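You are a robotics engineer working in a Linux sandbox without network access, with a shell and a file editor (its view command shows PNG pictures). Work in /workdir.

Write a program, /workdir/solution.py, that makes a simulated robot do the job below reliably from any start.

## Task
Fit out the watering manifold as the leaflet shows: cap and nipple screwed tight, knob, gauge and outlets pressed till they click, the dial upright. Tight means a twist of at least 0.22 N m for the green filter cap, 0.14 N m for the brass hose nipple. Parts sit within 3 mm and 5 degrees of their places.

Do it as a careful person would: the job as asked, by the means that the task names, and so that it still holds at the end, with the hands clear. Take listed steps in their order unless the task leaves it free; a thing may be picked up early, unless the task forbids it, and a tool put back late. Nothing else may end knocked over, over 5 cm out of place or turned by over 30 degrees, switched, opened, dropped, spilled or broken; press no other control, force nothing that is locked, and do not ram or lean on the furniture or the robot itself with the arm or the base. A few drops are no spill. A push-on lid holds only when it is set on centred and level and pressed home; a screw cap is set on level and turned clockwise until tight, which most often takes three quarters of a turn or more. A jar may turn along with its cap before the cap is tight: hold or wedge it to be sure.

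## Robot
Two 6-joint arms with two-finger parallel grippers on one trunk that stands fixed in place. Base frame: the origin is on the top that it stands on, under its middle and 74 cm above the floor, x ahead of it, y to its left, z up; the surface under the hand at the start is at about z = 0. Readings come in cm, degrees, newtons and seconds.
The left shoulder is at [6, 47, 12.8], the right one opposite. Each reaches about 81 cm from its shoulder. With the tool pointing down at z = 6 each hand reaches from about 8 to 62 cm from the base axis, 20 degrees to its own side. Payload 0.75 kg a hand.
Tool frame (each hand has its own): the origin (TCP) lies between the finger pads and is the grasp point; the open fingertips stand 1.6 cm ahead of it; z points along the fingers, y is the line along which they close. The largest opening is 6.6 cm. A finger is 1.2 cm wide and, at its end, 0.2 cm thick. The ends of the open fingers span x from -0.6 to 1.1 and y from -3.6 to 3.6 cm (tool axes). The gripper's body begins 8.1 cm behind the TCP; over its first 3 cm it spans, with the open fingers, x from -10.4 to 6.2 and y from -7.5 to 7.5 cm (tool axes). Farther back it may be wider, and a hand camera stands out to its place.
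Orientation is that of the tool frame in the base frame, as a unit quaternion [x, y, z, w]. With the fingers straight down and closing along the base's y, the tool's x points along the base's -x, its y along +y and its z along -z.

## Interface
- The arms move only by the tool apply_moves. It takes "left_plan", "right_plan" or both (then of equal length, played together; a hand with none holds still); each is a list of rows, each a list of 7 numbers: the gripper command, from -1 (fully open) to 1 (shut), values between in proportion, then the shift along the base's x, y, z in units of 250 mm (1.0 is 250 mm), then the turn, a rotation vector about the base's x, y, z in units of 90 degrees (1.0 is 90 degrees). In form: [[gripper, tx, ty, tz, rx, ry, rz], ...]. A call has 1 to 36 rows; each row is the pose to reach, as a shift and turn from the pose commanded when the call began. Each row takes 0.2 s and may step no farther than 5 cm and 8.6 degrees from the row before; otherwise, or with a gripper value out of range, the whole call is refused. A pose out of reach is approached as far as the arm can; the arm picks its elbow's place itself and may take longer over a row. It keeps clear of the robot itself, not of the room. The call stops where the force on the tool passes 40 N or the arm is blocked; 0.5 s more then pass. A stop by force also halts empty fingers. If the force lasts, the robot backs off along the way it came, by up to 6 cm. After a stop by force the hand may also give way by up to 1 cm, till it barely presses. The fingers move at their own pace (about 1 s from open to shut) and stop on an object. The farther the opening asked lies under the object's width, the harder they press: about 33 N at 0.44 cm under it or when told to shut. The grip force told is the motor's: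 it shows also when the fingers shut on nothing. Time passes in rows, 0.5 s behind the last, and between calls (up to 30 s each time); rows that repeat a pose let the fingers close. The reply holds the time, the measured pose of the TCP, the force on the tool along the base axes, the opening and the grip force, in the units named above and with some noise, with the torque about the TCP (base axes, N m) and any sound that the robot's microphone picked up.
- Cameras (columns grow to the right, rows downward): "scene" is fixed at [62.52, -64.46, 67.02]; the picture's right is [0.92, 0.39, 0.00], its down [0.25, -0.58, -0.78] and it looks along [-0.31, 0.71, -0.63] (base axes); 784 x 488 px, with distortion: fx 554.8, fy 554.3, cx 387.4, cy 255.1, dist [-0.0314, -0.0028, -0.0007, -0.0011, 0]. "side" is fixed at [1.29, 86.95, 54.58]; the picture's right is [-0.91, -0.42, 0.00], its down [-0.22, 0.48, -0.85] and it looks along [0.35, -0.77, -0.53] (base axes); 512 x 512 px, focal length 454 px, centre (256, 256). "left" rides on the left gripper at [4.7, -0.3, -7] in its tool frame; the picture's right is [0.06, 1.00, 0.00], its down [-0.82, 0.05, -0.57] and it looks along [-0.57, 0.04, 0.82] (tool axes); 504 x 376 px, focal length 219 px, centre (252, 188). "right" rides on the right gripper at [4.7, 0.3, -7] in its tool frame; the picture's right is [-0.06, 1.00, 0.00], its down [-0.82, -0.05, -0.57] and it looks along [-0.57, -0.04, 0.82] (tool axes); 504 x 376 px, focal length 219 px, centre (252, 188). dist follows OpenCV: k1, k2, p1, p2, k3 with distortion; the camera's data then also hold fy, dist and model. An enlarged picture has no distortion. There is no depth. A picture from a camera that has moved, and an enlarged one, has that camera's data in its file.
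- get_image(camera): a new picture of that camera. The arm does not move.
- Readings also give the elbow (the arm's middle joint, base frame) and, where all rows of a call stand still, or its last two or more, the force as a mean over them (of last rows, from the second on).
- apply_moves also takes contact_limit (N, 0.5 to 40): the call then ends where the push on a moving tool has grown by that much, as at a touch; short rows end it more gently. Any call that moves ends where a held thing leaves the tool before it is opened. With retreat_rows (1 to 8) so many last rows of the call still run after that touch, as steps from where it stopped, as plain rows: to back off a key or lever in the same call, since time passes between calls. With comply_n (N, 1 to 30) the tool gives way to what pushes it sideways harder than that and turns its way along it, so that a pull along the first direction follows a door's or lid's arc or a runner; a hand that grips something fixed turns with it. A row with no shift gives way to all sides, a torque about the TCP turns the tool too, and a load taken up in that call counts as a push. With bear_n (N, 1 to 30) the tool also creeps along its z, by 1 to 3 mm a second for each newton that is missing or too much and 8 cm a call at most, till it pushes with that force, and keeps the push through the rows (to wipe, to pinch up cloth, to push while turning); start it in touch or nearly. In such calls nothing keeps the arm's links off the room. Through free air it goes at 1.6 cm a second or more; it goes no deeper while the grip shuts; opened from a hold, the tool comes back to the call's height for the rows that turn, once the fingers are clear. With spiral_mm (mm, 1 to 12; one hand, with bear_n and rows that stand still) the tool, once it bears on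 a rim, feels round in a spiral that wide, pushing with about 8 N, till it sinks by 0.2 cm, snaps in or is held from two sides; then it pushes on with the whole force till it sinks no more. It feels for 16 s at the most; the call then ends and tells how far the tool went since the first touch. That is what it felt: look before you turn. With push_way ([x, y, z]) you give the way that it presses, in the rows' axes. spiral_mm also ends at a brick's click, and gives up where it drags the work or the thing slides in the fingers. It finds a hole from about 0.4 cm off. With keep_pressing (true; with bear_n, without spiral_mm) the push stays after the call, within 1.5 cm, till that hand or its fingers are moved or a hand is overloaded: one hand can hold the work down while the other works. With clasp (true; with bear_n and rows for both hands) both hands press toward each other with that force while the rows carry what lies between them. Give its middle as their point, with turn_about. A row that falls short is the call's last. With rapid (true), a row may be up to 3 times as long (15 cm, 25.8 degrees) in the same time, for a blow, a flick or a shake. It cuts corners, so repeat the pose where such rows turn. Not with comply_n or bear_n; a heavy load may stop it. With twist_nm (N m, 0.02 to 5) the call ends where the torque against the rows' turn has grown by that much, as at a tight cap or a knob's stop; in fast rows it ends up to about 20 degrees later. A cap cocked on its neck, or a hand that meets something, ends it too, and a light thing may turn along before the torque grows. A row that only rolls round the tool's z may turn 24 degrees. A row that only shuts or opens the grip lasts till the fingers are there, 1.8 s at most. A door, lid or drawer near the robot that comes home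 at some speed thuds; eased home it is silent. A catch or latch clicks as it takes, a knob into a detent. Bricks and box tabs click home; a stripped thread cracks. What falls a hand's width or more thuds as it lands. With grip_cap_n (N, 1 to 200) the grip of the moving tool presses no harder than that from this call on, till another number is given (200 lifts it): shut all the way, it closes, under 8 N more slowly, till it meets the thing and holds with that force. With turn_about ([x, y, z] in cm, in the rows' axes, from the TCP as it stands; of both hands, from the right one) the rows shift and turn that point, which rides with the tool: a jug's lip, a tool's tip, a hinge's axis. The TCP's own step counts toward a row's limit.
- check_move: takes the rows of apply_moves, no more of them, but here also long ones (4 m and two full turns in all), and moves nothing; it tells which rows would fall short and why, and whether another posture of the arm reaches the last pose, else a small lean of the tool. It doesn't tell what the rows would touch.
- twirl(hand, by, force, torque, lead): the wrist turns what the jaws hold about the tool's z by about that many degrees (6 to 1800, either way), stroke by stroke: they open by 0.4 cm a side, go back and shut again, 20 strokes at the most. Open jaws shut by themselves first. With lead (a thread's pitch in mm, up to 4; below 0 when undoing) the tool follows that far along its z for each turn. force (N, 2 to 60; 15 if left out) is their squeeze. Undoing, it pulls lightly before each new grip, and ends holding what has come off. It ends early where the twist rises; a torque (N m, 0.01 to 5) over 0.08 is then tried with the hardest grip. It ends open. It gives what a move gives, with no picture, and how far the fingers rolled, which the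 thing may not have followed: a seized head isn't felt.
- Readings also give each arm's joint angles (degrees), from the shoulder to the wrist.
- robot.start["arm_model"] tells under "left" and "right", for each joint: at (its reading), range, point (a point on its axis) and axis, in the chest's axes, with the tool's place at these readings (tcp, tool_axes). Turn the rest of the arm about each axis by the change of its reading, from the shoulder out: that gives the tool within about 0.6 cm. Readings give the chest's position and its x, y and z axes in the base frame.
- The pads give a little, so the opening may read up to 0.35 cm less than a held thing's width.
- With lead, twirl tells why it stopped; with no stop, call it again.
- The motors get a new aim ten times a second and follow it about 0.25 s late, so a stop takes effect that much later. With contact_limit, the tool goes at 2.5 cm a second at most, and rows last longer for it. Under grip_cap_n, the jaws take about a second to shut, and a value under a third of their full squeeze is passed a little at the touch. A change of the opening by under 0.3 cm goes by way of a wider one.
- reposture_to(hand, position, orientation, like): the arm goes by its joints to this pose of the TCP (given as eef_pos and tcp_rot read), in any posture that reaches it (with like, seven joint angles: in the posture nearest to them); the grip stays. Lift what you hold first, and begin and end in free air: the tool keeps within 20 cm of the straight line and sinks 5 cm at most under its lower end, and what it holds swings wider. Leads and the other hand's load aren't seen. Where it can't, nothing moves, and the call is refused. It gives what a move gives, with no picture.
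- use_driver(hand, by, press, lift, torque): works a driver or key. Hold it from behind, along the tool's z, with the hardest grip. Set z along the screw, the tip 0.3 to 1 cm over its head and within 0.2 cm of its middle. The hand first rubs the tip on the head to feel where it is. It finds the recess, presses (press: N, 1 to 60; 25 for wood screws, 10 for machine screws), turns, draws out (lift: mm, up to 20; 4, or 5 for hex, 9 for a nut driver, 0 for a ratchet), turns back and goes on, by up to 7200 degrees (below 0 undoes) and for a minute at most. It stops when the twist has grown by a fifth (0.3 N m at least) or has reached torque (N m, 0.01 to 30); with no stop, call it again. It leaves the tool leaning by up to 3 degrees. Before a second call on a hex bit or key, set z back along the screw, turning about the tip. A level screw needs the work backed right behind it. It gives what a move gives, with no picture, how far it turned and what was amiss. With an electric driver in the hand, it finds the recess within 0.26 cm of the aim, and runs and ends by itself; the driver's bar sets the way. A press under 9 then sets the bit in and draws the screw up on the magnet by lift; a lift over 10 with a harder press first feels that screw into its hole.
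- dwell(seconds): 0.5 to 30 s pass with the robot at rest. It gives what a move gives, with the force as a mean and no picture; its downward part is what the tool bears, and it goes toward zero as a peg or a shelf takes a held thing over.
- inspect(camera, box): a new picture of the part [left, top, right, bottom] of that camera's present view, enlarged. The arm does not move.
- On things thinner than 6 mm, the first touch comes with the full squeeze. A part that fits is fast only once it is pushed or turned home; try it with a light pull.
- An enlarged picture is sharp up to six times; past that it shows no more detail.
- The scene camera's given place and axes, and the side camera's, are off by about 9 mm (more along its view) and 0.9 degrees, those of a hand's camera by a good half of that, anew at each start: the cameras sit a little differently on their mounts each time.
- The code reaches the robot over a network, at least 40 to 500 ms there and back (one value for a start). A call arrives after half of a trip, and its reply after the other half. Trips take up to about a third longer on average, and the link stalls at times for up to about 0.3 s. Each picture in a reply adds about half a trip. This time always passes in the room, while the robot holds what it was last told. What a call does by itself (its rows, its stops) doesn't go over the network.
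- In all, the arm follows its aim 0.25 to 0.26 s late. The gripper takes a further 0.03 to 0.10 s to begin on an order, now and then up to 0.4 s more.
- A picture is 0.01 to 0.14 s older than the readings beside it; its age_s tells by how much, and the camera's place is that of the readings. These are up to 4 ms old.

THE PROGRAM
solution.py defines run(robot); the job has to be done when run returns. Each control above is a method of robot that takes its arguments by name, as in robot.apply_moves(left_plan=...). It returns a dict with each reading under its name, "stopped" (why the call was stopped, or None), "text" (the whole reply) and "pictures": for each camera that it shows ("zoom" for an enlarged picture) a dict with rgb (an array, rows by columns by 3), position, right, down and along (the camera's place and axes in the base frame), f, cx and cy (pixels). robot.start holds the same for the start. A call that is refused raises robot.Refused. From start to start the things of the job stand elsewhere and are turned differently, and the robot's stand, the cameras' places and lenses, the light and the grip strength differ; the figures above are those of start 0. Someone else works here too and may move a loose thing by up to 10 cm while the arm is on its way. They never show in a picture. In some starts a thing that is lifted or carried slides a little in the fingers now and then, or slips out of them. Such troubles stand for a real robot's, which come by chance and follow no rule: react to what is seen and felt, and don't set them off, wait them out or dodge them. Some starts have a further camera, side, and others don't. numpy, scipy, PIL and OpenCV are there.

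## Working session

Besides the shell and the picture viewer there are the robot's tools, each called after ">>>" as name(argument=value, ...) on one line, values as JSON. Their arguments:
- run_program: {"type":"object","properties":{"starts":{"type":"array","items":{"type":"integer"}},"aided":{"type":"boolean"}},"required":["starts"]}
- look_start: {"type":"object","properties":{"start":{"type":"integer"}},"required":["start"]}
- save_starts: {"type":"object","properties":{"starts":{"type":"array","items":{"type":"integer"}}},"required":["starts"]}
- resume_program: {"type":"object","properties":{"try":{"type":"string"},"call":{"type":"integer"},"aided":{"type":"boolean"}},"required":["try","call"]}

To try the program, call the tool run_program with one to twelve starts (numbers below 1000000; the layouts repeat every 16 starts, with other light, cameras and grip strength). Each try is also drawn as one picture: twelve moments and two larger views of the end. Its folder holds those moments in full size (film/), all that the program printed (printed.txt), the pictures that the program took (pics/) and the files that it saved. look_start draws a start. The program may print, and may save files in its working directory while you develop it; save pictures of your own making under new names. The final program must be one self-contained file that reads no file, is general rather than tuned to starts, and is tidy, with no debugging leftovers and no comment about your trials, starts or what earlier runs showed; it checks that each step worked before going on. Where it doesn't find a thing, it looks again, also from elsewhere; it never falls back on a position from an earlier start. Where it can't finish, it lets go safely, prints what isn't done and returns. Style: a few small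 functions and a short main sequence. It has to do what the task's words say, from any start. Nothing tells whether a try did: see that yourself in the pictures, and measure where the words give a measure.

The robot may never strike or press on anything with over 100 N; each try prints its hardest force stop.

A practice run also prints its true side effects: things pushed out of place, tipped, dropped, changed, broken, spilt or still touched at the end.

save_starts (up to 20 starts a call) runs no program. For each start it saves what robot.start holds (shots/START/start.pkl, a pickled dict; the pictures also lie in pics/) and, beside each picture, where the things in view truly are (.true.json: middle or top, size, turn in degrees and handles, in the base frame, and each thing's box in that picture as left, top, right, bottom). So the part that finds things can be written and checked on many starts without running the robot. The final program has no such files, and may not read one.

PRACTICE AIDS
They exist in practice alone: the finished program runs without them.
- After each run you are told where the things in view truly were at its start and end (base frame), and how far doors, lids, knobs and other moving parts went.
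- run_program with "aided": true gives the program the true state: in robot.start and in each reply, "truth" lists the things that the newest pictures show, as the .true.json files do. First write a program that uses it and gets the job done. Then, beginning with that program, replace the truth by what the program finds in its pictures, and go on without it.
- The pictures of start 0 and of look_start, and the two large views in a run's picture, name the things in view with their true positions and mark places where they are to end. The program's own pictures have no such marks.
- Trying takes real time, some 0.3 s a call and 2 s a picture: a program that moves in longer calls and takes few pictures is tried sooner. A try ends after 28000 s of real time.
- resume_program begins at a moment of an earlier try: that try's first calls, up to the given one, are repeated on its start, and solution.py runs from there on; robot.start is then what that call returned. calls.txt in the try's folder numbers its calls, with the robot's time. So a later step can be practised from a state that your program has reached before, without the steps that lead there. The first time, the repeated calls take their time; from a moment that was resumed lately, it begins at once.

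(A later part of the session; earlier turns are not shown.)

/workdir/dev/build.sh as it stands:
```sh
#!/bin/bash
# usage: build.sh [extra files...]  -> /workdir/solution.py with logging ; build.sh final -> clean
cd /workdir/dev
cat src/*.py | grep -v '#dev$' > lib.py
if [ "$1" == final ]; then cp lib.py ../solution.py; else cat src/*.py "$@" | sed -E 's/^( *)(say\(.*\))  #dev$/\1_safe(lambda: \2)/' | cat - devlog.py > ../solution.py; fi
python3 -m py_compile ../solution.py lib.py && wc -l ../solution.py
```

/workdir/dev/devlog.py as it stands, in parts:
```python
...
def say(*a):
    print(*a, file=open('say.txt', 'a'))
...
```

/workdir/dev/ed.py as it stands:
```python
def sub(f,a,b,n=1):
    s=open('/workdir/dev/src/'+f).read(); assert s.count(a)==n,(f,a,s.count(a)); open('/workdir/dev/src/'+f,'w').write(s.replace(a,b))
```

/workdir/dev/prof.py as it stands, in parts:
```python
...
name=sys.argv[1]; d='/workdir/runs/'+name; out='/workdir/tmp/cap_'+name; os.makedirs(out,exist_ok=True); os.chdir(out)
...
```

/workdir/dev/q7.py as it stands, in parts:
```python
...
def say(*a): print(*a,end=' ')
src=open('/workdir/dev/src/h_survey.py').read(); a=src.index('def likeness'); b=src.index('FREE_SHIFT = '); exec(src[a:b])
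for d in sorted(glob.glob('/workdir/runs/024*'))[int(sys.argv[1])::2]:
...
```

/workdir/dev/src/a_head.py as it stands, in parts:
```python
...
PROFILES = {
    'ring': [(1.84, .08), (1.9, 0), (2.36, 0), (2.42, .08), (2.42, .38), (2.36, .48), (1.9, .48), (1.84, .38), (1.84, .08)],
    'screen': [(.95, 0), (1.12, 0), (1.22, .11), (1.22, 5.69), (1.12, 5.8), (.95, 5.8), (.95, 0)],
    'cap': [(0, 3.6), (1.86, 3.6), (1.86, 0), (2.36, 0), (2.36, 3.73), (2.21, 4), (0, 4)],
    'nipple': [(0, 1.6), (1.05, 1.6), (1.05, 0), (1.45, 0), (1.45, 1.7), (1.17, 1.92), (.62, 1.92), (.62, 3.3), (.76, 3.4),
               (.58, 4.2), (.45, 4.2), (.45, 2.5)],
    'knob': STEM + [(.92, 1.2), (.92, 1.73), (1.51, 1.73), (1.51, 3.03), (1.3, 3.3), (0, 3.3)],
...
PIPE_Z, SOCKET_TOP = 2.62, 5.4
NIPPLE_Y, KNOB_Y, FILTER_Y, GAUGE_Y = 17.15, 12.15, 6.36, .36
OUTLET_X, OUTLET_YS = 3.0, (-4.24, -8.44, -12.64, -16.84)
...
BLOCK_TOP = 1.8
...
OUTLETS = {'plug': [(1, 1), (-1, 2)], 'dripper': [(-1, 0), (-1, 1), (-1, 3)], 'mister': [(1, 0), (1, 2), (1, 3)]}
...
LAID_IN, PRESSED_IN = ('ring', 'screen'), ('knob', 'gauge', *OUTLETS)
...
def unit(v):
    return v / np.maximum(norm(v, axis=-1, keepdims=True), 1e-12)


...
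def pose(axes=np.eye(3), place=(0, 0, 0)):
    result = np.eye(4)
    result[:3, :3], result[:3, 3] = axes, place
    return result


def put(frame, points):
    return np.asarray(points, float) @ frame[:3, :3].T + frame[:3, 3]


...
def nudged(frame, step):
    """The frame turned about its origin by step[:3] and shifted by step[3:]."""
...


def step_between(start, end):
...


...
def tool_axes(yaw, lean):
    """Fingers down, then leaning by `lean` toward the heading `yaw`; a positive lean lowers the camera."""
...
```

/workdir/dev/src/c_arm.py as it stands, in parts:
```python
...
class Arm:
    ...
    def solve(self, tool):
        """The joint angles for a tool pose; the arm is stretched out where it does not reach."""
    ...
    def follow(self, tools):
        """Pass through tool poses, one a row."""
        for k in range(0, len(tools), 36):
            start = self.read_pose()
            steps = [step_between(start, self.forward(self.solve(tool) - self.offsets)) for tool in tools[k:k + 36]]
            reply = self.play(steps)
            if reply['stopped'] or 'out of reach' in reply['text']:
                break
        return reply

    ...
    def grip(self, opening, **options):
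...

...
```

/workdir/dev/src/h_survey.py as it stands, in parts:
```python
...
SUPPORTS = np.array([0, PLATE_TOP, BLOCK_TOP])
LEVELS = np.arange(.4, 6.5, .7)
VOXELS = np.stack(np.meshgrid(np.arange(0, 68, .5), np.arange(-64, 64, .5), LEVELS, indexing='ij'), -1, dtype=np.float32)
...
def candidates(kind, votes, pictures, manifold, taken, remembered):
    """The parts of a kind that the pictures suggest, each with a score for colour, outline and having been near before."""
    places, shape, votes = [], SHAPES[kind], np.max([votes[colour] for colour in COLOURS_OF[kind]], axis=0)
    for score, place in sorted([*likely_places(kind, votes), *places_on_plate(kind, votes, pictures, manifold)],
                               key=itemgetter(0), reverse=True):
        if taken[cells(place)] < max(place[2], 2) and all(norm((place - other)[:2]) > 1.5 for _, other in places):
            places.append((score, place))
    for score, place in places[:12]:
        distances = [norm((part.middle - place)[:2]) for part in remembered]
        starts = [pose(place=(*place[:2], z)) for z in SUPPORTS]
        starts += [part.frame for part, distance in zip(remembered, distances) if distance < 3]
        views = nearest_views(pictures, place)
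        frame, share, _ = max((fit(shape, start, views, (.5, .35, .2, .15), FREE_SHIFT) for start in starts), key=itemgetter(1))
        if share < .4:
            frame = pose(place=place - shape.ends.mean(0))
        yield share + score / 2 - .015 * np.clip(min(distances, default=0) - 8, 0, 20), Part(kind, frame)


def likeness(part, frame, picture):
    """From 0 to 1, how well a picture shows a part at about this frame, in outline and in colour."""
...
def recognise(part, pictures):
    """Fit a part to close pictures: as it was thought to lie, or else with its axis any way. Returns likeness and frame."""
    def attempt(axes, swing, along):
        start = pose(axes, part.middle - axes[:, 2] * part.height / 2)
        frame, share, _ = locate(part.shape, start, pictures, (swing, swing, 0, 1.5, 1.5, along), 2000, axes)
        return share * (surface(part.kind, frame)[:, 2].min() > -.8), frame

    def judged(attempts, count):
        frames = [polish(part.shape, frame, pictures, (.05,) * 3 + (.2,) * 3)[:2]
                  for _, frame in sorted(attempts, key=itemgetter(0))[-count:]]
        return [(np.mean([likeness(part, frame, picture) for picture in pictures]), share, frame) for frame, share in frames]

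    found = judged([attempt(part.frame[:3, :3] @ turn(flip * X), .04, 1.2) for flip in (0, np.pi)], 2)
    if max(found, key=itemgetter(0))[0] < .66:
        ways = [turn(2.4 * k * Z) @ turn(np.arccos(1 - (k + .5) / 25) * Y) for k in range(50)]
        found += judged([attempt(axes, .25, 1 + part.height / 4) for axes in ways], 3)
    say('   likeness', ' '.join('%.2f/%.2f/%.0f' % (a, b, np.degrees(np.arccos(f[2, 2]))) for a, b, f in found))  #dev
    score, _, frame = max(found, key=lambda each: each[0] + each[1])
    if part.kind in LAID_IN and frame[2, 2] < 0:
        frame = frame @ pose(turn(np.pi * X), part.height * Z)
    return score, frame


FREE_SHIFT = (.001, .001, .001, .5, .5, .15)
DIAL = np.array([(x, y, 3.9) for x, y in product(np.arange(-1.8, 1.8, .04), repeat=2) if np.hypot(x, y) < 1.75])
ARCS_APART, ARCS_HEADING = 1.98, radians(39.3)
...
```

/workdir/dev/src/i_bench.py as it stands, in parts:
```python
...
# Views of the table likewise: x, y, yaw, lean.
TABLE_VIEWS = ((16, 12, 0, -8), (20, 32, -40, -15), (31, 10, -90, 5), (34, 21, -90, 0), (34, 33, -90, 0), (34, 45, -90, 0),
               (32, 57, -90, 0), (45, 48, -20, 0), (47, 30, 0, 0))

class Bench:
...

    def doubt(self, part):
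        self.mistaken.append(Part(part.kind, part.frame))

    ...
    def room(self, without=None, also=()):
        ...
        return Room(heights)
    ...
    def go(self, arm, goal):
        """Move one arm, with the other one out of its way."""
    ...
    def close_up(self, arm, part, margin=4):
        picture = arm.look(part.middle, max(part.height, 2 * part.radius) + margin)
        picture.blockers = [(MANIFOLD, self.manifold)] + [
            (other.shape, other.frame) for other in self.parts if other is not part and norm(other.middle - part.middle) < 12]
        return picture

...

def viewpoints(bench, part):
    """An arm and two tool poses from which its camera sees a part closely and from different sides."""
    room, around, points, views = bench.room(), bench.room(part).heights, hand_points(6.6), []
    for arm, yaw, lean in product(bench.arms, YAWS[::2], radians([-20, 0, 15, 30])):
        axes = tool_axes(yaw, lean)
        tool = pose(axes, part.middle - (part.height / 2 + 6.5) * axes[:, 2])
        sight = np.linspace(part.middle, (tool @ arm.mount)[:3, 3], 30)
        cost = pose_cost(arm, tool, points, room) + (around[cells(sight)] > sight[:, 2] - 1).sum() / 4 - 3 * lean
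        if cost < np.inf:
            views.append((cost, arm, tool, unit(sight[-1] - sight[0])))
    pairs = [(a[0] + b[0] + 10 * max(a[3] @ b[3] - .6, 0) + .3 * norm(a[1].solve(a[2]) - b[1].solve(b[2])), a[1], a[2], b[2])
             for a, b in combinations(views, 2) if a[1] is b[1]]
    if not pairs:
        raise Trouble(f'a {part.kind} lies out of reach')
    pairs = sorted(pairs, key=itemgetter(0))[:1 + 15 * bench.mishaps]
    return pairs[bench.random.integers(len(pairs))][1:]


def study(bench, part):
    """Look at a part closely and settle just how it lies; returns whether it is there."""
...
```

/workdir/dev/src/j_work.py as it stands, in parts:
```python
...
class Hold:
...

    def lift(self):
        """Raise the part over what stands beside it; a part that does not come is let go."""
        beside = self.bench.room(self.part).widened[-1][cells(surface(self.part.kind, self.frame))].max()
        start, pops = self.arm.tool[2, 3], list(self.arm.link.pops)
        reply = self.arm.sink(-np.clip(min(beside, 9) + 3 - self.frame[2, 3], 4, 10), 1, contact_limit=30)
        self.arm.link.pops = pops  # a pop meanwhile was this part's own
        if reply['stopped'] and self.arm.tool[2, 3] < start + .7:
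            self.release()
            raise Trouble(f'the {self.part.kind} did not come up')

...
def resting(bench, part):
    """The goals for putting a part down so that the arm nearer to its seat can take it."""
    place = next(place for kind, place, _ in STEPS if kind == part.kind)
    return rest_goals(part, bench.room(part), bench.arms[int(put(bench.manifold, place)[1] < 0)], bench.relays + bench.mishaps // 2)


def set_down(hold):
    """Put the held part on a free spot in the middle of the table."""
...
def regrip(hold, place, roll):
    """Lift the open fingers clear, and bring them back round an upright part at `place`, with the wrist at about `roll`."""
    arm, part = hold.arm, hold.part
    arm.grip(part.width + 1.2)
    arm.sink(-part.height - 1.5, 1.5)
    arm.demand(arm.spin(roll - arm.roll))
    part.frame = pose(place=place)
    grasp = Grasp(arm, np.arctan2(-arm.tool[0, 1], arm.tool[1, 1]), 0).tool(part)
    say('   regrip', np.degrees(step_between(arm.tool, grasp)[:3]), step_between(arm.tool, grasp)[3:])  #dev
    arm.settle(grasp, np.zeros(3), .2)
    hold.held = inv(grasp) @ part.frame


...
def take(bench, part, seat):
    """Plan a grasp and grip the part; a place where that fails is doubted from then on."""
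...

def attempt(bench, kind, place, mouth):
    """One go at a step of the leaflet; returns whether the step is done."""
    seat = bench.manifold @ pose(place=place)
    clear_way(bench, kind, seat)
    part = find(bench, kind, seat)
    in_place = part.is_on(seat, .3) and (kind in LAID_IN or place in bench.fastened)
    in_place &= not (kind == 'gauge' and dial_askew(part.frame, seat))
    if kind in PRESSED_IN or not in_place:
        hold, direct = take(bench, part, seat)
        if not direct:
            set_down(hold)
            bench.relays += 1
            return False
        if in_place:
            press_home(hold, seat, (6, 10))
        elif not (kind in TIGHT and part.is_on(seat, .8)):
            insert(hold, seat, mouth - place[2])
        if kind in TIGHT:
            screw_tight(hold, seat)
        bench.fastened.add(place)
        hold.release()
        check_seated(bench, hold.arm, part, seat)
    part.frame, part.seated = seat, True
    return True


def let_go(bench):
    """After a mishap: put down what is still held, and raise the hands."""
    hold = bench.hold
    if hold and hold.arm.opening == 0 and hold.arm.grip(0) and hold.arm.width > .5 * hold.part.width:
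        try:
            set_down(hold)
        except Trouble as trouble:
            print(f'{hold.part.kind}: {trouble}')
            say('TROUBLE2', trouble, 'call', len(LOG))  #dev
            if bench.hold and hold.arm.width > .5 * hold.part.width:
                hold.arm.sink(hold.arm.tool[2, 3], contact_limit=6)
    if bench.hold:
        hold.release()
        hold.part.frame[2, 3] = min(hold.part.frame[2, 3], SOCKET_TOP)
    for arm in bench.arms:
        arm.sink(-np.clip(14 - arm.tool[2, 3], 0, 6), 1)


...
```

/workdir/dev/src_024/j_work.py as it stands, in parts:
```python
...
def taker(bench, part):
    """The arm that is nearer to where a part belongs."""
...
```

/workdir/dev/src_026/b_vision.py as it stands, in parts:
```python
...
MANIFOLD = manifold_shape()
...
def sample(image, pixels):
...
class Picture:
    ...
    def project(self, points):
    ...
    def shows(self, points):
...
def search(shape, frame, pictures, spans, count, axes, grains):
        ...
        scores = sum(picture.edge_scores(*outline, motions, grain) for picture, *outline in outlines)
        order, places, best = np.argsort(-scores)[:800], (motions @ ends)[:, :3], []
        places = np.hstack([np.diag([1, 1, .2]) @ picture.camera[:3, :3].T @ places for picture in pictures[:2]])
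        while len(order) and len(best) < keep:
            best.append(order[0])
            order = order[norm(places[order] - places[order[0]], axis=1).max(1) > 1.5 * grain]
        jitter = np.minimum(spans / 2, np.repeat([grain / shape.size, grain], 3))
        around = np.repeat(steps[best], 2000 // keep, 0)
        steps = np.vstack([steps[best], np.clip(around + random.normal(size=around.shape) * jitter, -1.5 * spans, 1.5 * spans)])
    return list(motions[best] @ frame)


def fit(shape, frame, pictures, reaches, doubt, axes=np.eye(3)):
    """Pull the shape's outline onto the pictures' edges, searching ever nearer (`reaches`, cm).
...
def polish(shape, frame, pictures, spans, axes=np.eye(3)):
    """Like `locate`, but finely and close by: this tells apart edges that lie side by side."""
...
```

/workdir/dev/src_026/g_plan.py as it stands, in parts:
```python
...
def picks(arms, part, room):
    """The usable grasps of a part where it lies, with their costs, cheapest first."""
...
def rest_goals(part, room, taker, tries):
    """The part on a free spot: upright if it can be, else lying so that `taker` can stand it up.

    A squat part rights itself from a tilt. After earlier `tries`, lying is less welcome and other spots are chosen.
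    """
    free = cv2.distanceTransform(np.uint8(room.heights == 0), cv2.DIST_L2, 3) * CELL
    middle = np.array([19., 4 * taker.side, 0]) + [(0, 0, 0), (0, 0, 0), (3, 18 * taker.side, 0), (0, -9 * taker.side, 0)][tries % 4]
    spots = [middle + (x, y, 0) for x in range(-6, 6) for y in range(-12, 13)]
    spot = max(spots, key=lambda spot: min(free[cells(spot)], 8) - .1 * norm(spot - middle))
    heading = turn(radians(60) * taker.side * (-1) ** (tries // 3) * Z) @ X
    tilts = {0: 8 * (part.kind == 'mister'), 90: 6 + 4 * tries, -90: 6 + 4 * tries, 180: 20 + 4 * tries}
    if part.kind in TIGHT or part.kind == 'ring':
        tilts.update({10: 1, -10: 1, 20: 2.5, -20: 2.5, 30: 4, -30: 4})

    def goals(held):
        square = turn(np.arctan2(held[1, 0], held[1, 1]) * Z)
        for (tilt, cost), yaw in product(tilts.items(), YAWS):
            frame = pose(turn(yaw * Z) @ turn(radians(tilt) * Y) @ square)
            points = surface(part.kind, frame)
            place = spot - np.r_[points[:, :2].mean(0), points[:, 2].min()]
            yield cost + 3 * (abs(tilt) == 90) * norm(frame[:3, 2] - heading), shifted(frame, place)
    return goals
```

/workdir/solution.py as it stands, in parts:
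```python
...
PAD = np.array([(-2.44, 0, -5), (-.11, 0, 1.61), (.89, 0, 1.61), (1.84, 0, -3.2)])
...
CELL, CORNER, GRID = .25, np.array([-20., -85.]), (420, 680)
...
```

```bash
cd /workdir/dev; cp -r src src_029; cat ed.py; cat > e4.py <<'EOF'
from ed import sub
sub('c_arm.py', """        for k in range(0, len(tools), 36):
            start""", """        for k in range(0, len(tools) - 1, 35):
            start""")
sub('c_arm.py', '''"""Pass through tool poses, one a row."""''', '''"""Pass through tool poses, one a row; each call begins with the pose at which the last one ended."""''')
sub('a_head.py', """    'ring': [(1.84, .08), (1.9, 0), (2.36, 0), (2.42, .08), (2.42, .38), (2.36, .48), (1.9, .48), (1.84, .38), (1.84, .08)],
""", """    'ring': [(1.84, .08), (1.9, 0), (2.36, 0), (2.42, .08), (2.42, .38), (2.36, .48), (1.9, .48), (1.84, .38),
             (1.84, .08)],
""")
sub('a_head.py', """(.62, 3.3), (.76, 3.4),
               (.58, 4.2),""", """(.62, 3.3),
               (.76, 3.4), (.58, 4.2),""")
sub('b_vision.py', """        steps = np.vstack([steps[best], np.clip(around + random.normal(size=around.shape) * jitter, -1.5 * spans, 1.5 * spans)])
""", """        around = np.clip(around + random.normal(size=around.shape) * jitter, -1.5 * spans, 1.5 * spans)
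        steps = np.vstack([steps[best], around])
""")
sub('g_plan.py', """    middle = np.array([19., 4 * taker.side, 0]) + [(0, 0, 0), (0, 0, 0), (3, 18 * taker.side, 0), (0, -9 * taker.side, 0)][tries % 4]
""", """    middle = np.array([(19., 4, 0), (19, 4, 0), (22, 22, 0), (19, -5, 0)])[tries % 4] * (1, taker.side, 1)
""")
sub('h_survey.py', '''"""The parts of a kind that the pictures suggest, each with a score for colour, outline and having been near before."""''',
 '''"""The parts of a kind that the pictures suggest, scored by colour, outline and having been near there before."""''')
sub('h_survey.py', """        frame, share, _ = max((fit(shape, start, views, (.5, .35, .2, .15), FREE_SHIFT) for start in starts), key=itemgetter(1))
""", """        fits = [fit(shape, start, views, (.5, .35, .2, .15), FREE_SHIFT) for start in starts]
        frame, share, _ = max(fits, key=itemgetter(1))
""")
sub('h_survey.py', '''"""Fit a part to close pictures: as it was thought to lie, or else with its axis any way. Returns likeness and frame."""''',
 '''"""A part's likeness and frame in close pictures: as it was thought to lie, or else with its axis any way."""''')
sub('h_survey.py', """        frames = [polish(part.shape, frame, pictures, (.05,) * 3 + (.2,) * 3)[:2]
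                  for _, frame in sorted(attempts, key=itemgetter(0))[-count:]]
        return [(np.mean([likeness(part, frame, picture) for picture in pictures]), share, frame) for frame, share in frames]
""", """        fits = [polish(part.shape, frame, pictures, (.05,) * 3 + (.2,) * 3)
                for _, frame in sorted(attempts, key=itemgetter(0))[-count:]]
        return [(np.mean([likeness(part, frame, picture) for picture in pictures]), share, frame)
                for frame, share, _ in fits]
""")
sub('h_survey.py', """FREE_SHIFT = (.001, .001, .001, .5, .5, .15)
DIAL""", """DIAL""")
sub('h_survey.py', """LEVELS = np.arange(""", """FREE_SHIFT = (.001, .001, .001, .5, .5, .15)
LEVELS = np.arange(""")
sub('i_bench.py', """(34, 33, -90, 0), (34, 45, -90, 0),
               (32, 57""", """(34, 33, -90, 0),
               (34, 45, -90, 0), (32, 57""")
sub('i_bench.py', """        picture.blockers = [(MANIFOLD, self.manifold)] + [
            (other.shape, other.frame) for other in self.parts if other is not part and norm(other.middle - part.middle) < 12]
""", """        picture.blockers = [(MANIFOLD, self.manifold)] + [(near.shape, near.frame) for near in self.near(part, 12)]
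""")
sub('i_bench.py', """    def doubt(self, part):""", '''    def near(self, part, reach):
        """The other parts within reach of a part, nearest first."""
        others = [other for other in self.parts if other is not part and norm(other.middle - part.middle) < reach]
        return sorted(others, key=lambda other: norm(other.middle - part.middle))

    def doubt(self, part):''')
sub('i_bench.py', """            views.append((cost, arm, tool, unit(sight[-1] - sight[0])))
    pairs = [(a[0] + b[0] + 10 * max(a[3] @ b[3] - .6, 0) + .3 * norm(a[1].solve(a[2]) - b[1].solve(b[2])), a[1], a[2], b[2])
             for a, b in combinations(views, 2) if a[1] is b[1]]
""", """            views.append(View(cost, arm, tool, arm.solve(tool), unit(sight[-1] - sight[0])))
    pairs = [(a.cost + b.cost + 10 * max(a.way @ b.way - .6, 0) + .3 * norm(a.joints - b.joints), a.arm, a.tool, b.tool)
             for a, b in combinations(views, 2) if a.arm is b.arm]
""")
sub('i_bench.py', """def viewpoints(bench, part):""", '''class View(NamedTuple):
    """A tool pose to look at a part from; `way` leads from the part to the camera."""
    cost: float
    arm: Arm
    tool: np.ndarray
    joints: np.ndarray
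    way: np.ndarray


def viewpoints(bench, part):''')
sub('j_work.py', """    return rest_goals(part, bench.room(part), bench.arms[int(put(bench.manifold, place)[1] < 0)], bench.relays + bench.mishaps // 2)
""", """    taker = bench.arms[int(put(bench.manifold, place)[1] < 0)]
    return rest_goals(part, bench.room(part), taker, bench.relays + bench.mishaps // 2)
""")
sub('j_work.py', '''"""Lift the open fingers clear, and bring them back round an upright part at `place`, with the wrist at about `roll`."""''',
 '''"""Lift the open fingers clear and bring them back round an upright part at `place`, the wrist at about `roll`."""''')
sub('j_work.py', """def attempt(bench, kind, place, mouth):""", '''def free_up(bench, part):
    """Where the fingers cannot get at a part, move off the nearest loose one beside it."""
    neighbours = [other for other in bench.near(part, 8) if not other.seated]
    if neighbours and not picks(bench.arms, part, bench.room(part)) and study(bench, neighbours[0]):
        say(' free up', neighbours[0].kind)  #dev
        set_down(take(bench, neighbours[0], None)[0])


def attempt(bench, kind, place, mouth):''')
sub('j_work.py', """    if kind in PRESSED_IN or not in_place:
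        hold, direct""", """    if kind in PRESSED_IN or not in_place:
        if bench.mishaps:
            free_up(bench, part)
        hold, direct""")
sub('j_work.py', """    def lift(self):""", '''    def still_held(self):
        """Whether the fingers, shut once more, have the part between them."""
        if self.arm.opening > 0:
            return False
        self.arm.grip(0)
        return self.arm.width > .5 * self.part.width

    def lift(self):''')
sub('j_work.py', """    if hold and hold.arm.opening == 0 and hold.arm.grip(0) and hold.arm.width > .5 * hold.part.width:""", """    if hold and hold.still_held():""")
sub('j_work.py', """            if bench.hold and hold.arm.width > .5 * hold.part.width:""", """            if bench.hold and hold.still_held():""")
sub('j_work.py', """        except Trouble as trouble:
            print(f'{step[0]}: {trouble}')""", """        except (Trouble, np.linalg.LinAlgError) as trouble:
            print(f'{step[0]}: {trouble}')""")
EOF
python3 e4.py && bash build.sh final && awk 'length > 120 {print FNR": "length": "$0}' ../solution.py
```

```text
def sub(f,a,b,n=1):
    s=open('/workdir/dev/src/'+f).read(); assert s.count(a)==n,(f,a,s.count(a)); open('/workdir/dev/src/'+f,'w').write(s.replace(a,b))
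1695 ../solution.py
57: 122: FILTER_STEPS = [('ring', (0, FILTER_Y, 5.2), 6.93), ('screen', (0, FILTER_Y, 3), 6.93), ('cap', (0, FILTER_Y, 5.7), 6.93)]
60: 121:     ('nipple', (0, NIPPLE_Y, 4.6), 5.8), ('knob', (0, KNOB_Y, 4.2), SOCKET_TOP), ('gauge', (0, GAUGE_Y, 4.2), SOCKET_TOP)
338: 121:                 matches.append((picture, points, normals, pixels + offset[:, None] * normals, strength, near / 3, scale))
354: 122:             frame = nudged(frame, np.linalg.solve(information + stiffness, pull + stiffness @ step_between(frame, first)))
583: 121:         self.values = least_squares(self.misfit, self.values, x_scale=np.minimum(self.DOUBT, 1), max_nfev=8, ftol=1e-3).x
733: 121: # Ways to take a part that is hemmed in: their cost, the play between the open fingers and it, and a shift along x and z.
734: 122: SQUEEZES = [(1.5, .8, 0, 0), (2.5, .8, .3, 0), (2.5, .8, -.3, 0), (3, .8, 0, -.25), (4, .8, .3, -.25), (4, .8, -.3, -.25)]
768: 121:     return np.mean([[np.interp(levels[lowest] - depth, levels[side], c) for c in PAD[side].T] for side in sides], axis=0)
876: 121: BRIGHTNESS = {'gauge': (-9, 9), 'plug': (-.5, 9), 'knob': (-9, -.15)}  # of the parts that have no hue, against the table
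881: 121: VOXELS = np.stack(np.meshgrid(np.arange(0, 68, .5), np.arange(-64, 64, .5), LEVELS, indexing='ij'), -1, dtype=np.float32)
968: 122:     tops = cv2.morphologyEx(np.uint8(votes[..., abs(LEVELS - BLOCK_TOP).argmin()] > .5), cv2.MORPH_CLOSE, np.ones((5, 5)))
978: 121:     return np.median(np.vstack([sample(p.tone, p.project(spots)[0][None])[0][p.shows(spots)] for p in pictures]), axis=0)
1206: 122:             bench.go(arm, pose(tool_axes(radians(yaw * arm.side + dyaw), radians(lean)), (x + dx, y * arm.side + dy, 28)))
```

```bash
cd /workdir/dev; cat > e5.py <<'EOF'
from ed import sub
sub('a_head.py', """FILTER_STEPS = [('ring', (0, FILTER_Y, 5.2), 6.93), ('screen', (0, FILTER_Y, 3), 6.93), ('cap', (0, FILTER_Y, 5.7), 6.93)]
""", """FILTER_STEPS = [(kind, (0, FILTER_Y, foot), 6.93) for kind, foot in (('ring', 5.2), ('screen', 3), ('cap', 5.7))]
""")
sub('a_head.py', """    ('nipple', (0, NIPPLE_Y, 4.6), 5.8), ('knob', (0, KNOB_Y, 4.2), SOCKET_TOP), ('gauge', (0, GAUGE_Y, 4.2), SOCKET_TOP)
] + [(kind, (side * OUTLET_X, OUTLET_YS[row], 4.2), SOCKET_TOP) for kind in OUTLETS for side, row in OUTLETS[kind]]
""", """    ('nipple', (0, NIPPLE_Y, 4.6), 5.8),
    ('knob', (0, KNOB_Y, 4.2), SOCKET_TOP),
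    ('gauge', (0, GAUGE_Y, 4.2), SOCKET_TOP),
    *[(kind, (side * OUTLET_X, OUTLET_YS[row], 4.2), SOCKET_TOP) for kind in OUTLETS for side, row in OUTLETS[kind]]]
""")
sub('b_vision.py', """                matches.append((picture, points, normals, pixels + offset[:, None] * normals, strength, near / 3, scale))
""", """                goals = pixels + offset[:, None] * normals
                matches.append((picture, points, normals, goals, strength, near / 3, scale))
""")
sub('b_vision.py', """            frame = nudged(frame, np.linalg.solve(information + stiffness, pull + stiffness @ step_between(frame, first)))
""", """            pull += stiffness @ step_between(frame, first)
            frame = nudged(frame, np.linalg.solve(information + stiffness, pull))
""")
sub('d_calib.py', """        self.values = least_squares(self.misfit, self.values, x_scale=np.minimum(self.DOUBT, 1), max_nfev=8, ftol=1e-3).x
""", """        scale = np.minimum(self.DOUBT, 1)
        self.values = least_squares(self.misfit, self.values, x_scale=scale, max_nfev=8, ftol=1e-3).x
""")
sub('g_plan.py', """# Ways to take a part that is hemmed in: their cost, the play between the open fingers and it, and a shift along x and z.
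SQUEEZES = [(1.5, .8, 0, 0), (2.5, .8, .3, 0), (2.5, .8, -.3, 0), (3, .8, 0, -.25), (4, .8, .3, -.25), (4, .8, -.3, -.25)]
""", """# Ways to take a part that is hemmed in: their cost, the open fingers' play round it, and a shift along x and z.
SQUEEZES = [(1.5, .8, 0, 0), (2.5, .8, .3, 0), (2.5, .8, -.3, 0),
            (3, .8, 0, -.25), (4, .8, .3, -.25), (4, .8, -.3, -.25)]
""")
sub('g_plan.py', """    return np.mean([[np.interp(levels[lowest] - depth, levels[side], c) for c in PAD[side].T] for side in sides], axis=0)
""", """    ends = [[np.interp(levels[lowest] - depth, levels[side], column) for column in PAD[side].T] for side in sides]
    return np.mean(ends, axis=0)
""")
sub('h_survey.py', """BRIGHTNESS = {'gauge': (-9, 9), 'plug': (-.5, 9), 'knob': (-9, -.15)}  # of the parts that have no hue, against the table
""", """BRIGHTNESS = {'gauge': (-9, 9), 'plug': (-.5, 9), 'knob': (-9, -.15)}  # of the parts without a hue, against the table
""")
sub('h_survey.py', """VOXELS = np.stack(np.meshgrid(np.arange(0, 68, .5), np.arange(-64, 64, .5), LEVELS, indexing='ij'), -1, dtype=np.float32)
""", """VOXELS = np.float32(np.stack(np.meshgrid(np.arange(0, 68, .5), np.arange(-64, 64, .5), LEVELS, indexing='ij'), -1))
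""")
sub('h_survey.py', """    tops = cv2.morphologyEx(np.uint8(votes[..., abs(LEVELS - BLOCK_TOP).argmin()] > .5), cv2.MORPH_CLOSE, np.ones((5, 5)))
    tops, heights = cv2.morphologyEx(tops, cv2.MORPH_OPEN, np.ones((9, 9))), np.zeros(GRID, np.float32)
""", """    tops, heights = np.uint8(votes[..., abs(LEVELS - BLOCK_TOP).argmin()] > .5), np.zeros(GRID, np.float32)
    tops = cv2.morphologyEx(cv2.morphologyEx(tops, cv2.MORPH_CLOSE, np.ones((5, 5))), cv2.MORPH_OPEN, np.ones((9, 9)))
""")
sub('h_survey.py', """    return np.median(np.vstack([sample(p.tone, p.project(spots)[0][None])[0][p.shows(spots)] for p in pictures]), axis=0)
""", """    tones = [sample(picture.tone, picture.project(spots)[0][None])[0][picture.shows(spots)] for picture in pictures]
    return np.median(np.vstack(tones), axis=0)
""")
sub('i_bench.py', """            bench.go(arm, pose(tool_axes(radians(yaw * arm.side + dyaw), radians(lean)), (x + dx, y * arm.side + dy, 28)))
""", """            axes = tool_axes(radians(yaw * arm.side + dyaw), radians(lean))
            bench.go(arm, pose(axes, (x + dx, y * arm.side + dy, 28)))
""")
EOF
python3 e5.py && bash build.sh final && awk 'length > 120 {print FNR": "length": "$0}' ../solution.py
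cat > unused.py <<'EOF'
import ast,re,sys,collections
src=open('/workdir/solution.py').read(); T=ast.parse(src)
loads=collections.Counter(n.id for n in ast.walk(T) if isinstance(n,ast.Name) and isinstance(n.ctx,ast.Load))
attrs=collections.Counter(n.attr for n in ast.walk(T) if isinstance(n,ast.Attribute) and isinstance(n.ctx,ast.Load))
for n in T.body:
    names=[]
    if isinstance(n,(ast.FunctionDef,ast.ClassDef)): names=[n.name]
    elif isinstance(n,ast.Assign): names=[x.id for t in n.targets for x in ast.walk(t) if isinstance(x,ast.Name)]
    elif isinstance(n,(ast.Import,ast.ImportFrom)): names=[a.asname or a.name for a in n.names]
    for x in names:
        if not loads[x]: print('unused global',x)
    if isinstance(n,ast.ClassDef):
        for m in n.body:
            if isinstance(m,ast.FunctionDef) and not attrs[m.name] and m.name[0]!='_': print('unused method',n.name,m.name)
for n in ast.walk(T):
    if isinstance(n,ast.Attribute) and isinstance(n.ctx,ast.Store) and not attrs[n.attr]: print('unused attr',n.attr)
    if isinstance(n,ast.FunctionDef):
        L={x.id for x in ast.walk(n) if isinstance(x,ast.Name) and isinstance(x.ctx,ast.Load)}
        S={x.id for x in ast.walk(n) if isinstance(x,ast.Name) and isinstance(x.ctx,ast.Store)}|{a.arg for a in n.args.args}
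        for x in S-L-{'_','self'}: print('unused local',n.name,x)
        if n.end_lineno-n.lineno>28: print('long',n.name,n.end_lineno-n.lineno)
import builtins
G={x.id for x in ast.walk(T) if isinstance(x,ast.Name) and isinstance(x.ctx,ast.Store)}|{n.name for n in ast.walk(T) if isinstance(n,(ast.FunctionDef,ast.ClassDef))}|{a.arg for n in ast.walk(T) if isinstance(n,ast.arguments) for a in n.args+[v for v in (n.vararg,n.kwarg) if v]}|{a.asname or a.name for n in ast.walk(T) if isinstance(n,(ast.Import,ast.ImportFrom)) for a in n.names}|{n.name for n in ast.walk(T) if isinstance(n,ast.ExceptHandler)}
print('undefined',[x for x in loads if x not in G and not hasattr(builtins,x)])
EOF
python3 unused.py; grep -n -i -E 'say\(|truth|#dev|open\(|trial|start [0-9]' ../solution.py; cat prof.py
```

```text
1704 ../solution.py
long search 29
long fit 38
undefined []
import os,sys;os.environ['OMP_NUM_THREADS']='1'
import pickle,glob,cv2,numpy as np,cProfile,pstats
cv2.setNumThreads(1)
name=sys.argv[1]; d='/workdir/runs/'+name; out='/workdir/tmp/cap_'+name; os.makedirs(out,exist_ok=True); os.chdir(out)
if os.path.exists('say.txt'): os.remove('say.txt')
L=pickle.load(open(d+'/log.pkl','rb'))
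fs=iter(sorted((f for f in glob.glob(d+'/pics/*.png') if '/000_' not in f),key=lambda f:int(os.path.basename(f).split('_')[0])))
class Done(BaseException): pass
class Robot:
    class Refused(Exception): pass
    n=0
    start=dict(L[0][2],pictures={c:dict(p,rgb=np.zeros((376,504,3),np.uint8)) for c,p in L[0][3].items()})
    def __getattr__(s,k):
        def call(**a):
            s.n+=1
            if s.n>=len(L) or L[s.n][0]!=k: print('diverged',s.n,k); raise Done
            return dict(L[s.n][2],pictures={c:dict(p,rgb=cv2.imread(next(fs))[...,::-1].copy()) for c,p in L[s.n][3].items()})
        return call
robot=Robot(); G={'__name__':'sol'}
exec(compile(open('/workdir/solution.py').read(),'sol','exec'),G)
P=cProfile.Profile(); P.enable()
try: G['run'](robot)
except Done: pass
P.disable(); pstats.Stats(P).sort_stats('cumtime').print_stats(32)
```

```bash
cd /workdir/dev; grep -n -E 'no way|FAULT' ../runs/029_start94/say.txt | cut -c1-160 | head -20; bash build.sh; timeout 560 python3 prof.py 029_start94 2>&1 | head -30 | cut -c1-200; tail -25 ../tmp/cap_029_start94/say.txt | cut -c1-200
```

```text
44:FAULT drop screen [29.76 12.05 10.32]
45:FAULT fell to T[24.6, 12.6] tilt 90 yaw -5.0 z[0.0, 2.5]
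68:TROUBLE no way was found to take a screen call 168
74:TROUBLE no way was found to take a screen call 175
93:TROUBLE no way was found to take a screen call 221
99:TROUBLE no way was found to take a screen call 227
105:TROUBLE no way was found to take a screen call 234
124:TROUBLE no way was found to take a screen call 280
130:TROUBLE no way was found to take a screen call 286
136:TROUBLE no way was found to take a screen call 293
155:TROUBLE no way was found to take a screen call 338
161:TROUBLE no way was found to take a screen call 344
167:TROUBLE no way was found to take a screen call 350
186:TROUBLE no way was found to take a screen call 396
192:TROUBLE no way was found to take a screen call 402
200:FAULT drop nipple [20.66 23.14  6.65]
201:FAULT fell to T[20.5, 24.6] tilt 0 yaw -57.0 z[0.0, 4.2]
260:FAULT drop knob [31.41 17.56 13.82]
262:FAULT fell to T[39.1, 8.7] tilt 90 yaw -86.0 z[-0.4, 3.5]
325:FAULT drop gauge [39.17 12.85 15.03]
1772 ../solution.py
diverged 113 inspect
calls 113 real 56 cpu 57
         9229982 function calls (9226463 primitive calls) in 56.210 seconds

   Ordered by: cumulative time
   List reduced from 593 to 32 due to restriction <32>

   ncalls  tottime  percall  cumtime  percall filename:lineno(function)
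        1    0.000    0.000   56.210   56.210 sol:1759(run)
        1    0.000    0.000   56.205   56.205 sol:1720(run)
        2    0.000    0.000   41.168   20.584 sol:1689(do_step)
        2    0.000    0.000   41.168   20.584 sol:1643(attempt)
        2    0.000    0.000   36.059   18.030 sol:1305(find)
        1    0.001    0.001   28.682   28.682 sol:1227(survey)
      423    1.412    0.003   20.088    0.047 sol:322(fit)
       70    0.008    0.000   18.853    0.269 sol:1010(candidates)
       34    0.001    0.000   17.537    0.516 sol:363(locate)
       53    0.750    0.014   17.525    0.331 sol:290(search)
     4576    0.103    0.000   16.865    0.004 {built-in method builtins.sum}
      804    0.007    0.000   15.130    0.019 sol:309(<genexpr>)
      536    3.464    0.006   15.123    0.028 sol:271(edge_scores)
        2    0.001    0.000   15.035    7.518 sol:1169(calibrate)
     4320    0.581    0.000   11.404    0.003 sol:185(edges)
       38    0.001    0.000   10.350    0.272 sol:1146(go)
      343    4.193    0.012   10.034    0.029 sol:261(edge_maps)
       12    0.001    0.000    9.619    0.802 sol:596(note_manifold)
43412/40214    0.021    0.000    7.546    0.000 {built-in method builtins.max}
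        2    0.000    0.000    7.377    3.688 sol:1280(study)
        9    0.142    0.016    7.326    0.814 sol:997(places_on_plate)
       41    0.006    0.000    7.264    0.177 sol:711(travel)
  found mister [ 48.66 -30.42   0.83] 0.84
  found knob [50.74 32.31  0.01] 0.83
   likeness 0.90/0.79/2 0.82/0.78/179
 study ring left share 0.90 [17.67  2.95  0.02] axis [0.03 0.01 1.  ] T[17.9, 2.9] tilt 0 yaw -7.0 z[0.0, 0.5] call 78
 pick left [0. 0.] (1.3, 0, 0) share 0.87 [ 0.   -0.03 -0.13] call 81 t 172.4
  at [-0.02  0.16 -0.09]
  width 4.63 T[17.9, 3.1] tilt 1 yaw -6.0 z[0.1, 0.6]
   held 0.81 0.87 > 0.87  [-1.45  0.24 -0.12] [ 0.09 -0.   -0.12] w 4.63 T[31.6, 10.0] tilt 1 yaw -6.0 z[11.2, 11.8] call 88
   held 0.88 0.89 > 0.89  [ 1.35 -0.16  0.02] [ 0.02  0.01 -0.02] w 4.63 T[31.4, 10.5] tilt 1 yaw -7.0 z[8.8, 9.5] call 90
   manifold 0.75 [-0.06 -0.11 -0.  ]
  miss [1.74 0.56 0.58] [ 0.04 -0.12 -1.28]
   held 0.85 0.87 > 0.87  [ 1.33 -0.28 -0.03] [-0.    0.01  0.  ] w 4.63 T[31.5, 10.4] tilt 0 yaw -7.0 z[7.6, 8.1] call 94
   manifold 0.72 [-0.06 -0.12  0.  ]
  miss [1.27 0.64 0.02] [-0.02 -0.02  0.  ]
  in 0.21 0 T[31.4, 10.5] tilt 0 yaw -7.0 z[5.6, 6.1] call 96
  release [1.3, 1.8]
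   manifold 0.72 [-0.08 -0.11 -0.01]
  seated? share 0.74 [ 0.01  0.08 -0.06] T[31.5, 10.5] tilt 0 yaw -7.0 z[5.2, 5.7]

== screen call 100 t 198.9 cpu 52
   likeness 0.97/0.70/0 0.97/0.72/179
 study screen left share 0.97 [12.47 35.75 -0.13] axis [-0.   -0.02  1.  ] T[12.0, 35.4] tilt 0 yaw 19.0 z[0.0, 5.8] call 105
 pick left [300. -12.] (1.3, 0, 0) share 0.94 [-0.12 -0.2  -0.  ] call 108 t 225.4
  at [-0.02 -0.06 -0.1 ]
  width 2.28 T[12.0, 35.4] tilt 1 yaw 19.0 z[0.0, 5.8]
```

```bash
cd /workdir/dev; bash build.sh x8.py; grep -n 'CAP' ../solution.py
```

```text
1795 ../solution.py
1736:CAP = 4500
1777:    if r.get('time_s', 0) > CAP: raise SystemError('time cap')
1779:CAP = 2600
```

>>> run_program(starts=[94,79], aided=true)

```text
start 94: the program ran to its end; ended at 624 s after 297 calls; force stops 0; side effects: hose nipple is still touched; picture: runs/030_start94/film.png
truly, at the start (base frame, cm): yellow filter screen middle [12.0, 35.4, 2.9], turned 19.0 degrees; orange seal ring middle [17.9, 2.9, 0.3], turned -7.0 degrees; green filter cap middle [21.5, 13.1, 2.0], turned -59.0 degrees; brass hose nipple middle [20.4, 22.9, 2.1], turned -62.0 degrees; black tap knob middle [50.5, 32.7, 1.7], turned 17.0 degrees; pressure gauge middle [44.0, 17.3, 2.0], turned 117.0 degrees; white blanking plug middle [19.3, -24.7, 1.5], turned -81.0 degrees; white blanking plug middle [19.9, -8.8, 1.5], turned 28.0 degrees; red dripper middle [42.9, -14.9, 2.1], turned 79.0 degrees; red dripper middle [9.9, -1.4, 2.1], turned -100.0 degrees; red dripper middle [24.3, -22.8, 2.1], turned -2.0 degrees; blue mister middle [42.4, -32.8, 4.2], turned -116.0 degrees; blue mister middle [49.5, -30.0, 4.2], turned -116.0 degrees; blue mister middle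 [47.1, -35.0, 4.2], turned -116.0 degrees; fitting block middle [36.5, 34.5, 0.9], turned -90.0 degrees; manifold leaflet middle [58.3, 7.3, 13.3], turned -91.0 degrees
truly, at the end (base frame, cm): yellow filter screen middle [31.5, 10.4, 5.9], turned 83.0 degrees; orange seal ring middle [31.5, 10.4, 5.5], turned -7.0 degrees; green filter cap middle [31.5, 10.4, 7.7], turned 68.0 degrees; brass hose nipple middle [20.2, 23.4, 5.2], turned -61.0 degrees; black tap knob middle [50.5, 32.7, 1.7], turned 17.0 degrees; pressure gauge middle [44.0, 17.3, 2.0], turned 117.0 degrees; white blanking plug middle [19.3, -24.7, 1.5], turned -81.0 degrees; white blanking plug middle [19.9, -8.8, 1.5], turned 28.0 degrees; red dripper middle [42.9, -14.9, 2.1], turned 79.0 degrees; red dripper middle [9.9, -1.4, 2.1], turned -100.0 degrees; red dripper middle [24.3, -22.8, 2.1], turned -2.0 degrees; blue mister middle [42.4, -32.8, 4.2], turned -116.0 degrees; blue mister middle [49.5, -30.0, 4.2], turned -116.0 degrees; blue mister middle [47.1, -35.0, 4.2], turned -116.0 degrees; fitting block middle [36.5, 34.5, 0.9], turned -90.0 degrees; dark slat middle [33.2, -50.1, 0.8], turned -89.0 degrees
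screen: the left arm was stopped: the held thing left the tool
Traceback (most recent call last):
  File "solution.py", line 1787, in run
    _run(robot)
    ~~~~^^^^^^^
  File "solution.py", line 1726, in run
    if not (step in FILTER_STEPS and step != undone[0]) and do_step(bench, step):
                                                            ~~~~~~~^^^^^^^^^^^^^
  File "solution.py", line 1695, in do_step
    if attempt(bench, *step):
       ~~~~~~~^^^^^^^^^^^^^^
  File "solution.py", line 1661, in attempt
    insert(hold, seat, mouth - place[2])
    ~~~~~~^^^^^^^^^^^^^^^^^^^^^^^^^^^^^^
  File "solution.py", line 1519, in insert
    seen = line_up(hold, carry(hold, seat_goals(part, seat), clear), clear)
                         ~~~~~^^^^^^^^^^^^^^^^^^^^^^^^^^^^^^^^^^^^^
  File "solution.py", line 1445, in carry
    bench.go(arm, hold.tool_at(goal, clear + 3))
    ~~~~~~~~^^^^^^^^^^^^^^^^^^^^^^^^^^^^^^^^^^^^
  File "solution.py", line 1150, in go
    travel(arm, goal, self.room(self.hold.part), surface(self.hold.part.kind, self.hold.held))
    ~~~~~~^^^^^^^^^^^^^^^^^^^^^^^^^^^^^^^^^^^^^^^^^^^^^^^^^^^^^^^^^^^^^^^^^^^^^^^^^^^^^^^^^^^^
  File "solution.py", line 724, in travel
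    arm.demand(arm.follow(joint_path(arm, min(ways, key=cost))))
               ~~~~~~~~~~^^^^^^^^^^^^^^^^^^^^^^^^^^^^^^^^^^^^^^
  File "solution.py", line 1749, in _follow2
    _follow(self, tools[:int(b.rng.integers(1, len(tools)))])
    ~~~~~~~^^^^^^^^^^^^^^^^^^^^^^^^^^^^^^^^^^^^^^^^^^^^^^^^^^
  File "solution.py", line 467, in follow
    return reply
           ^^^^^
UnboundLocalError: cannot access local variable 'reply' where it is not associated with a value

calls 298 real 1017 cpu 156

start 79: the program ran to its end; ended at 211 s after 112 calls; force stops 0; side effects: filter screen is still touched; picture: runs/030_start79/film.png
truly, at the start (base frame, cm): yellow filter screen middle [24.7, 15.3, 2.9], turned 164.0 degrees; orange seal ring middle [60.5, 43.3, 0.3], turned -162.0 degrees; green filter cap middle [49.8, 29.1, 2.0], turned -29.0 degrees; brass hose nipple middle [20.1, 39.1, 2.1], turned -92.0 degrees; black tap knob middle [32.2, 55.8, 1.7], turned -108.0 degrees; pressure gauge middle [47.1, 14.0, 2.0], turned 2.0 degrees; white blanking plug middle [27.2, -15.7, 1.5], turned -101.0 degrees; white blanking plug middle [12.2, -16.2, 1.5], turned -109.0 degrees; red dripper middle [23.9, 9.4, 2.1], turned 25.0 degrees; red dripper middle [41.9, -2.9, 2.9], turned 146.0 degrees; red dripper middle [22.7, -2.0, 2.1], turned -59.0 degrees; blue mister middle [43.8, -19.7, 4.2], turned -90.0 degrees; blue mister middle [49.0, -14.1, 4.2], turned -90.0 degrees; blue mister middle [49.0, -19.7, 4.2], turned -90.0 degrees; outlet block middle [41.2, -16.9, 0.9], turned -90.0 degrees; manifold leaflet middle [64.4, 14.0, 13.3], turned -90.0 degrees
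truly, at the end (base frame, cm): yellow filter screen middle [24.4, 15.7, 5.7], turned 164.0 degrees; orange seal ring middle [36.4, 20.5, 5.5], turned 109.0 degrees; green filter cap middle [49.8, 29.1, 2.0], turned -29.0 degrees; brass hose nipple middle [20.1, 39.1, 2.1], turned -92.0 degrees; black tap knob middle [32.2, 55.8, 1.7], turned -108.0 degrees; pressure gauge middle [47.1, 14.0, 2.0], turned 2.0 degrees; white blanking plug middle [27.2, -15.7, 1.5], turned -101.0 degrees; white blanking plug middle [12.2, -16.2, 1.5], turned -109.0 degrees; red dripper middle [23.9, 9.4, 2.1], turned 25.0 degrees; red dripper middle [41.9, -2.9, 2.9], turned 146.0 degrees; red dripper middle [22.7, -2.0, 2.1], turned -59.0 degrees; blue mister middle [43.8, -19.7, 4.2], turned -90.0 degrees; blue mister middle [49.0, -14.1, 4.2], turned -90.0 degrees; blue mister middle [49.0, -19.7, 4.2], turned -90.0 degrees; eye nut middle [26.5, -43.5, 1.8], turned 0.0 degrees; slat basket floor middle [36.5, -60.0, 4.9], turned -90.0 degrees
Traceback (most recent call last):
  File "solution.py", line 1787, in run
    _run(robot)
    ~~~~^^^^^^^
  File "solution.py", line 1726, in run
    if not (step in FILTER_STEPS and step != undone[0]) and do_step(bench, step):
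                                                            ~~~~~~~^^^^^^^^^^^^^
  File "solution.py", line 1695, in do_step
    if attempt(bench, *step):
       ~~~~~~~^^^^^^^^^^^^^^
  File "solution.py", line 1661, in attempt
    insert(hold, seat, mouth - place[2])
    ~~~~~~^^^^^^^^^^^^^^^^^^^^^^^^^^^^^^
  File "solution.py", line 1519, in insert
    seen = line_up(hold, carry(hold, seat_goals(part, seat), clear), clear)
                         ~~~~~^^^^^^^^^^^^^^^^^^^^^^^^^^^^^^^^^^^^^
  File "solution.py", line 1445, in carry
    bench.go(arm, hold.tool_at(goal, clear + 3))
    ~~~~~~~~^^^^^^^^^^^^^^^^^^^^^^^^^^^^^^^^^^^^
  File "solution.py", line 1150, in go
    travel(arm, goal, self.room(self.hold.part), surface(self.hold.part.kind, self.hold.held))
    ~~~~~~^^^^^^^^^^^^^^^^^^^^^^^^^^^^^^^^^^^^^^^^^^^^^^^^^^^^^^^^^^^^^^^^^^^^^^^^^^^^^^^^^^^^
  File "solution.py", line 724, in travel
    arm.demand(arm.follow(joint_path(arm, min(ways, key=cost))))
               ~~~~~~~~~~^^^^^^^^^^^^^^^^^^^^^^^^^^^^^^^^^^^^^^
  File "solution.py", line 1749, in _follow2
    _follow(self, tools[:int(b.rng.integers(1, len(tools)))])
    ~~~~~~~^^^^^^^^^^^^^^^^^^^^^^^^^^^^^^^^^^^^^^^^^^^^^^^^^^
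  File "solution.py", line 467, in follow
    return reply
           ^^^^^
UnboundLocalError: cannot access local variable 'reply' where it is not associated with a value

calls 113 real 353 cpu 53
```

```bash
cd /workdir/dev; python3 - <<'EOF'
from ed import sub
sub('c_arm.py', "range(0, len(tools) - 1, 35)", "range(0, max(len(tools) - 1, 1), 35)")
EOF
sed -i 's/^CAP = 2600/CAP = globals().get("CAP", 2600)/' devlog.py; sed -i 's/^CAP = 4500/CAP = 3200/' x8.py; bash build.sh x8.py; grep -n -A30 'FAULT drop screen' ../runs/030_start94/say.txt | cut -c1-180
```

```text
1795 ../solution.py
44:FAULT drop screen [29.85 12.04 10.21]
45-FAULT fell to T[26.2, 14.2] tilt 91 yaw 57.0 z[0.3, 3.7]
46-TROUBLE the left arm was stopped: the held thing left the tool call 116
47-  release [1.3, 1.8]
48-
49-== screen call 121 t 224.0 cpu 54
50-   likeness 0.00/0.48/8 0.01/0.48/176 0.00/0.53/30 0.00/0.53/32 0.00/0.51/129
51- study screen left share 0.00 [31.66 10.36  6.48] axis [-0.37 -0.38  0.85] T[26.2, 14.2] tilt 91 yaw 57.0 z[0.3, 3.7] call 125
52-  found plug [ 18.51 -24.62   0.11] 1.43
53-  found plug [19.41 -8.75  0.04] 1.35
54-  found dripper [ 23.53 -22.85   0.01] 1.15
55-  found dripper [ 42.32 -15.25   0.02] 1.14
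56-  found dripper [ 9.62 -1.18  0.03] 1.05
57-  found gauge [44.05 17.   -0.06] 0.97
58-  found nipple [20.53 23.03  0.08] 0.97
59-  found cap [21.36 13.14 -0.06] 0.96
60-  found mister [ 46.08 -35.42   0.75] 0.94
61-  found mister [ 41.44 -33.09   0.82] 0.91
62-  found mister [ 48.66 -30.43   0.74] 0.83
63-  found knob [50.73 32.29 -0.01] 0.83
64-  found screen [26.2  14.18 -0.5 ] 0.66
65-   likeness 0.39/0.48/6 0.39/0.50/174 0.93/0.77/92 0.93/0.78/92 0.92/0.77/92
66- study screen left share 0.93 [23.75 15.71  1.81] axis [ 0.83 -0.56  0.03] T[26.2, 14.2] tilt 91 yaw 57.0 z[0.3, 3.7] call 169
67- plan direct inf relay 13.0 48
68- pick left [-34.15  20.  ] (0.8, 0, 0) share 1.00 [ 0.04 -0.1  -0.33] call 172 t 365.1
69-  at [-0.14 -0.06  0.02]
70-  width 2.3 T[26.3, 14.4] tilt 91 yaw 61.0 z[0.3, 3.7]
71-   held 0.54 0.77 0.94 > 0.94 SLID [-1.11  1.89 -3.34] [ 0.03 -0.3  -0.14] w 2.3 T[17.8, 4.2] tilt 91 yaw 155.0 z[4.4, 7.9] call 178
72-   held 0.98 0.99 > 0.99  [ 0.02 -1.2   0.32] [-0.01  0.   -0.04] w 2.3 T[17.7, 4.1] tilt 90 yaw 152.0 z[3.3, 6.8] call 180
73- set down [15.76  1.85  1.22] [0.5  0.87 0.  ]
74-  release [1.3, 1.8]
```

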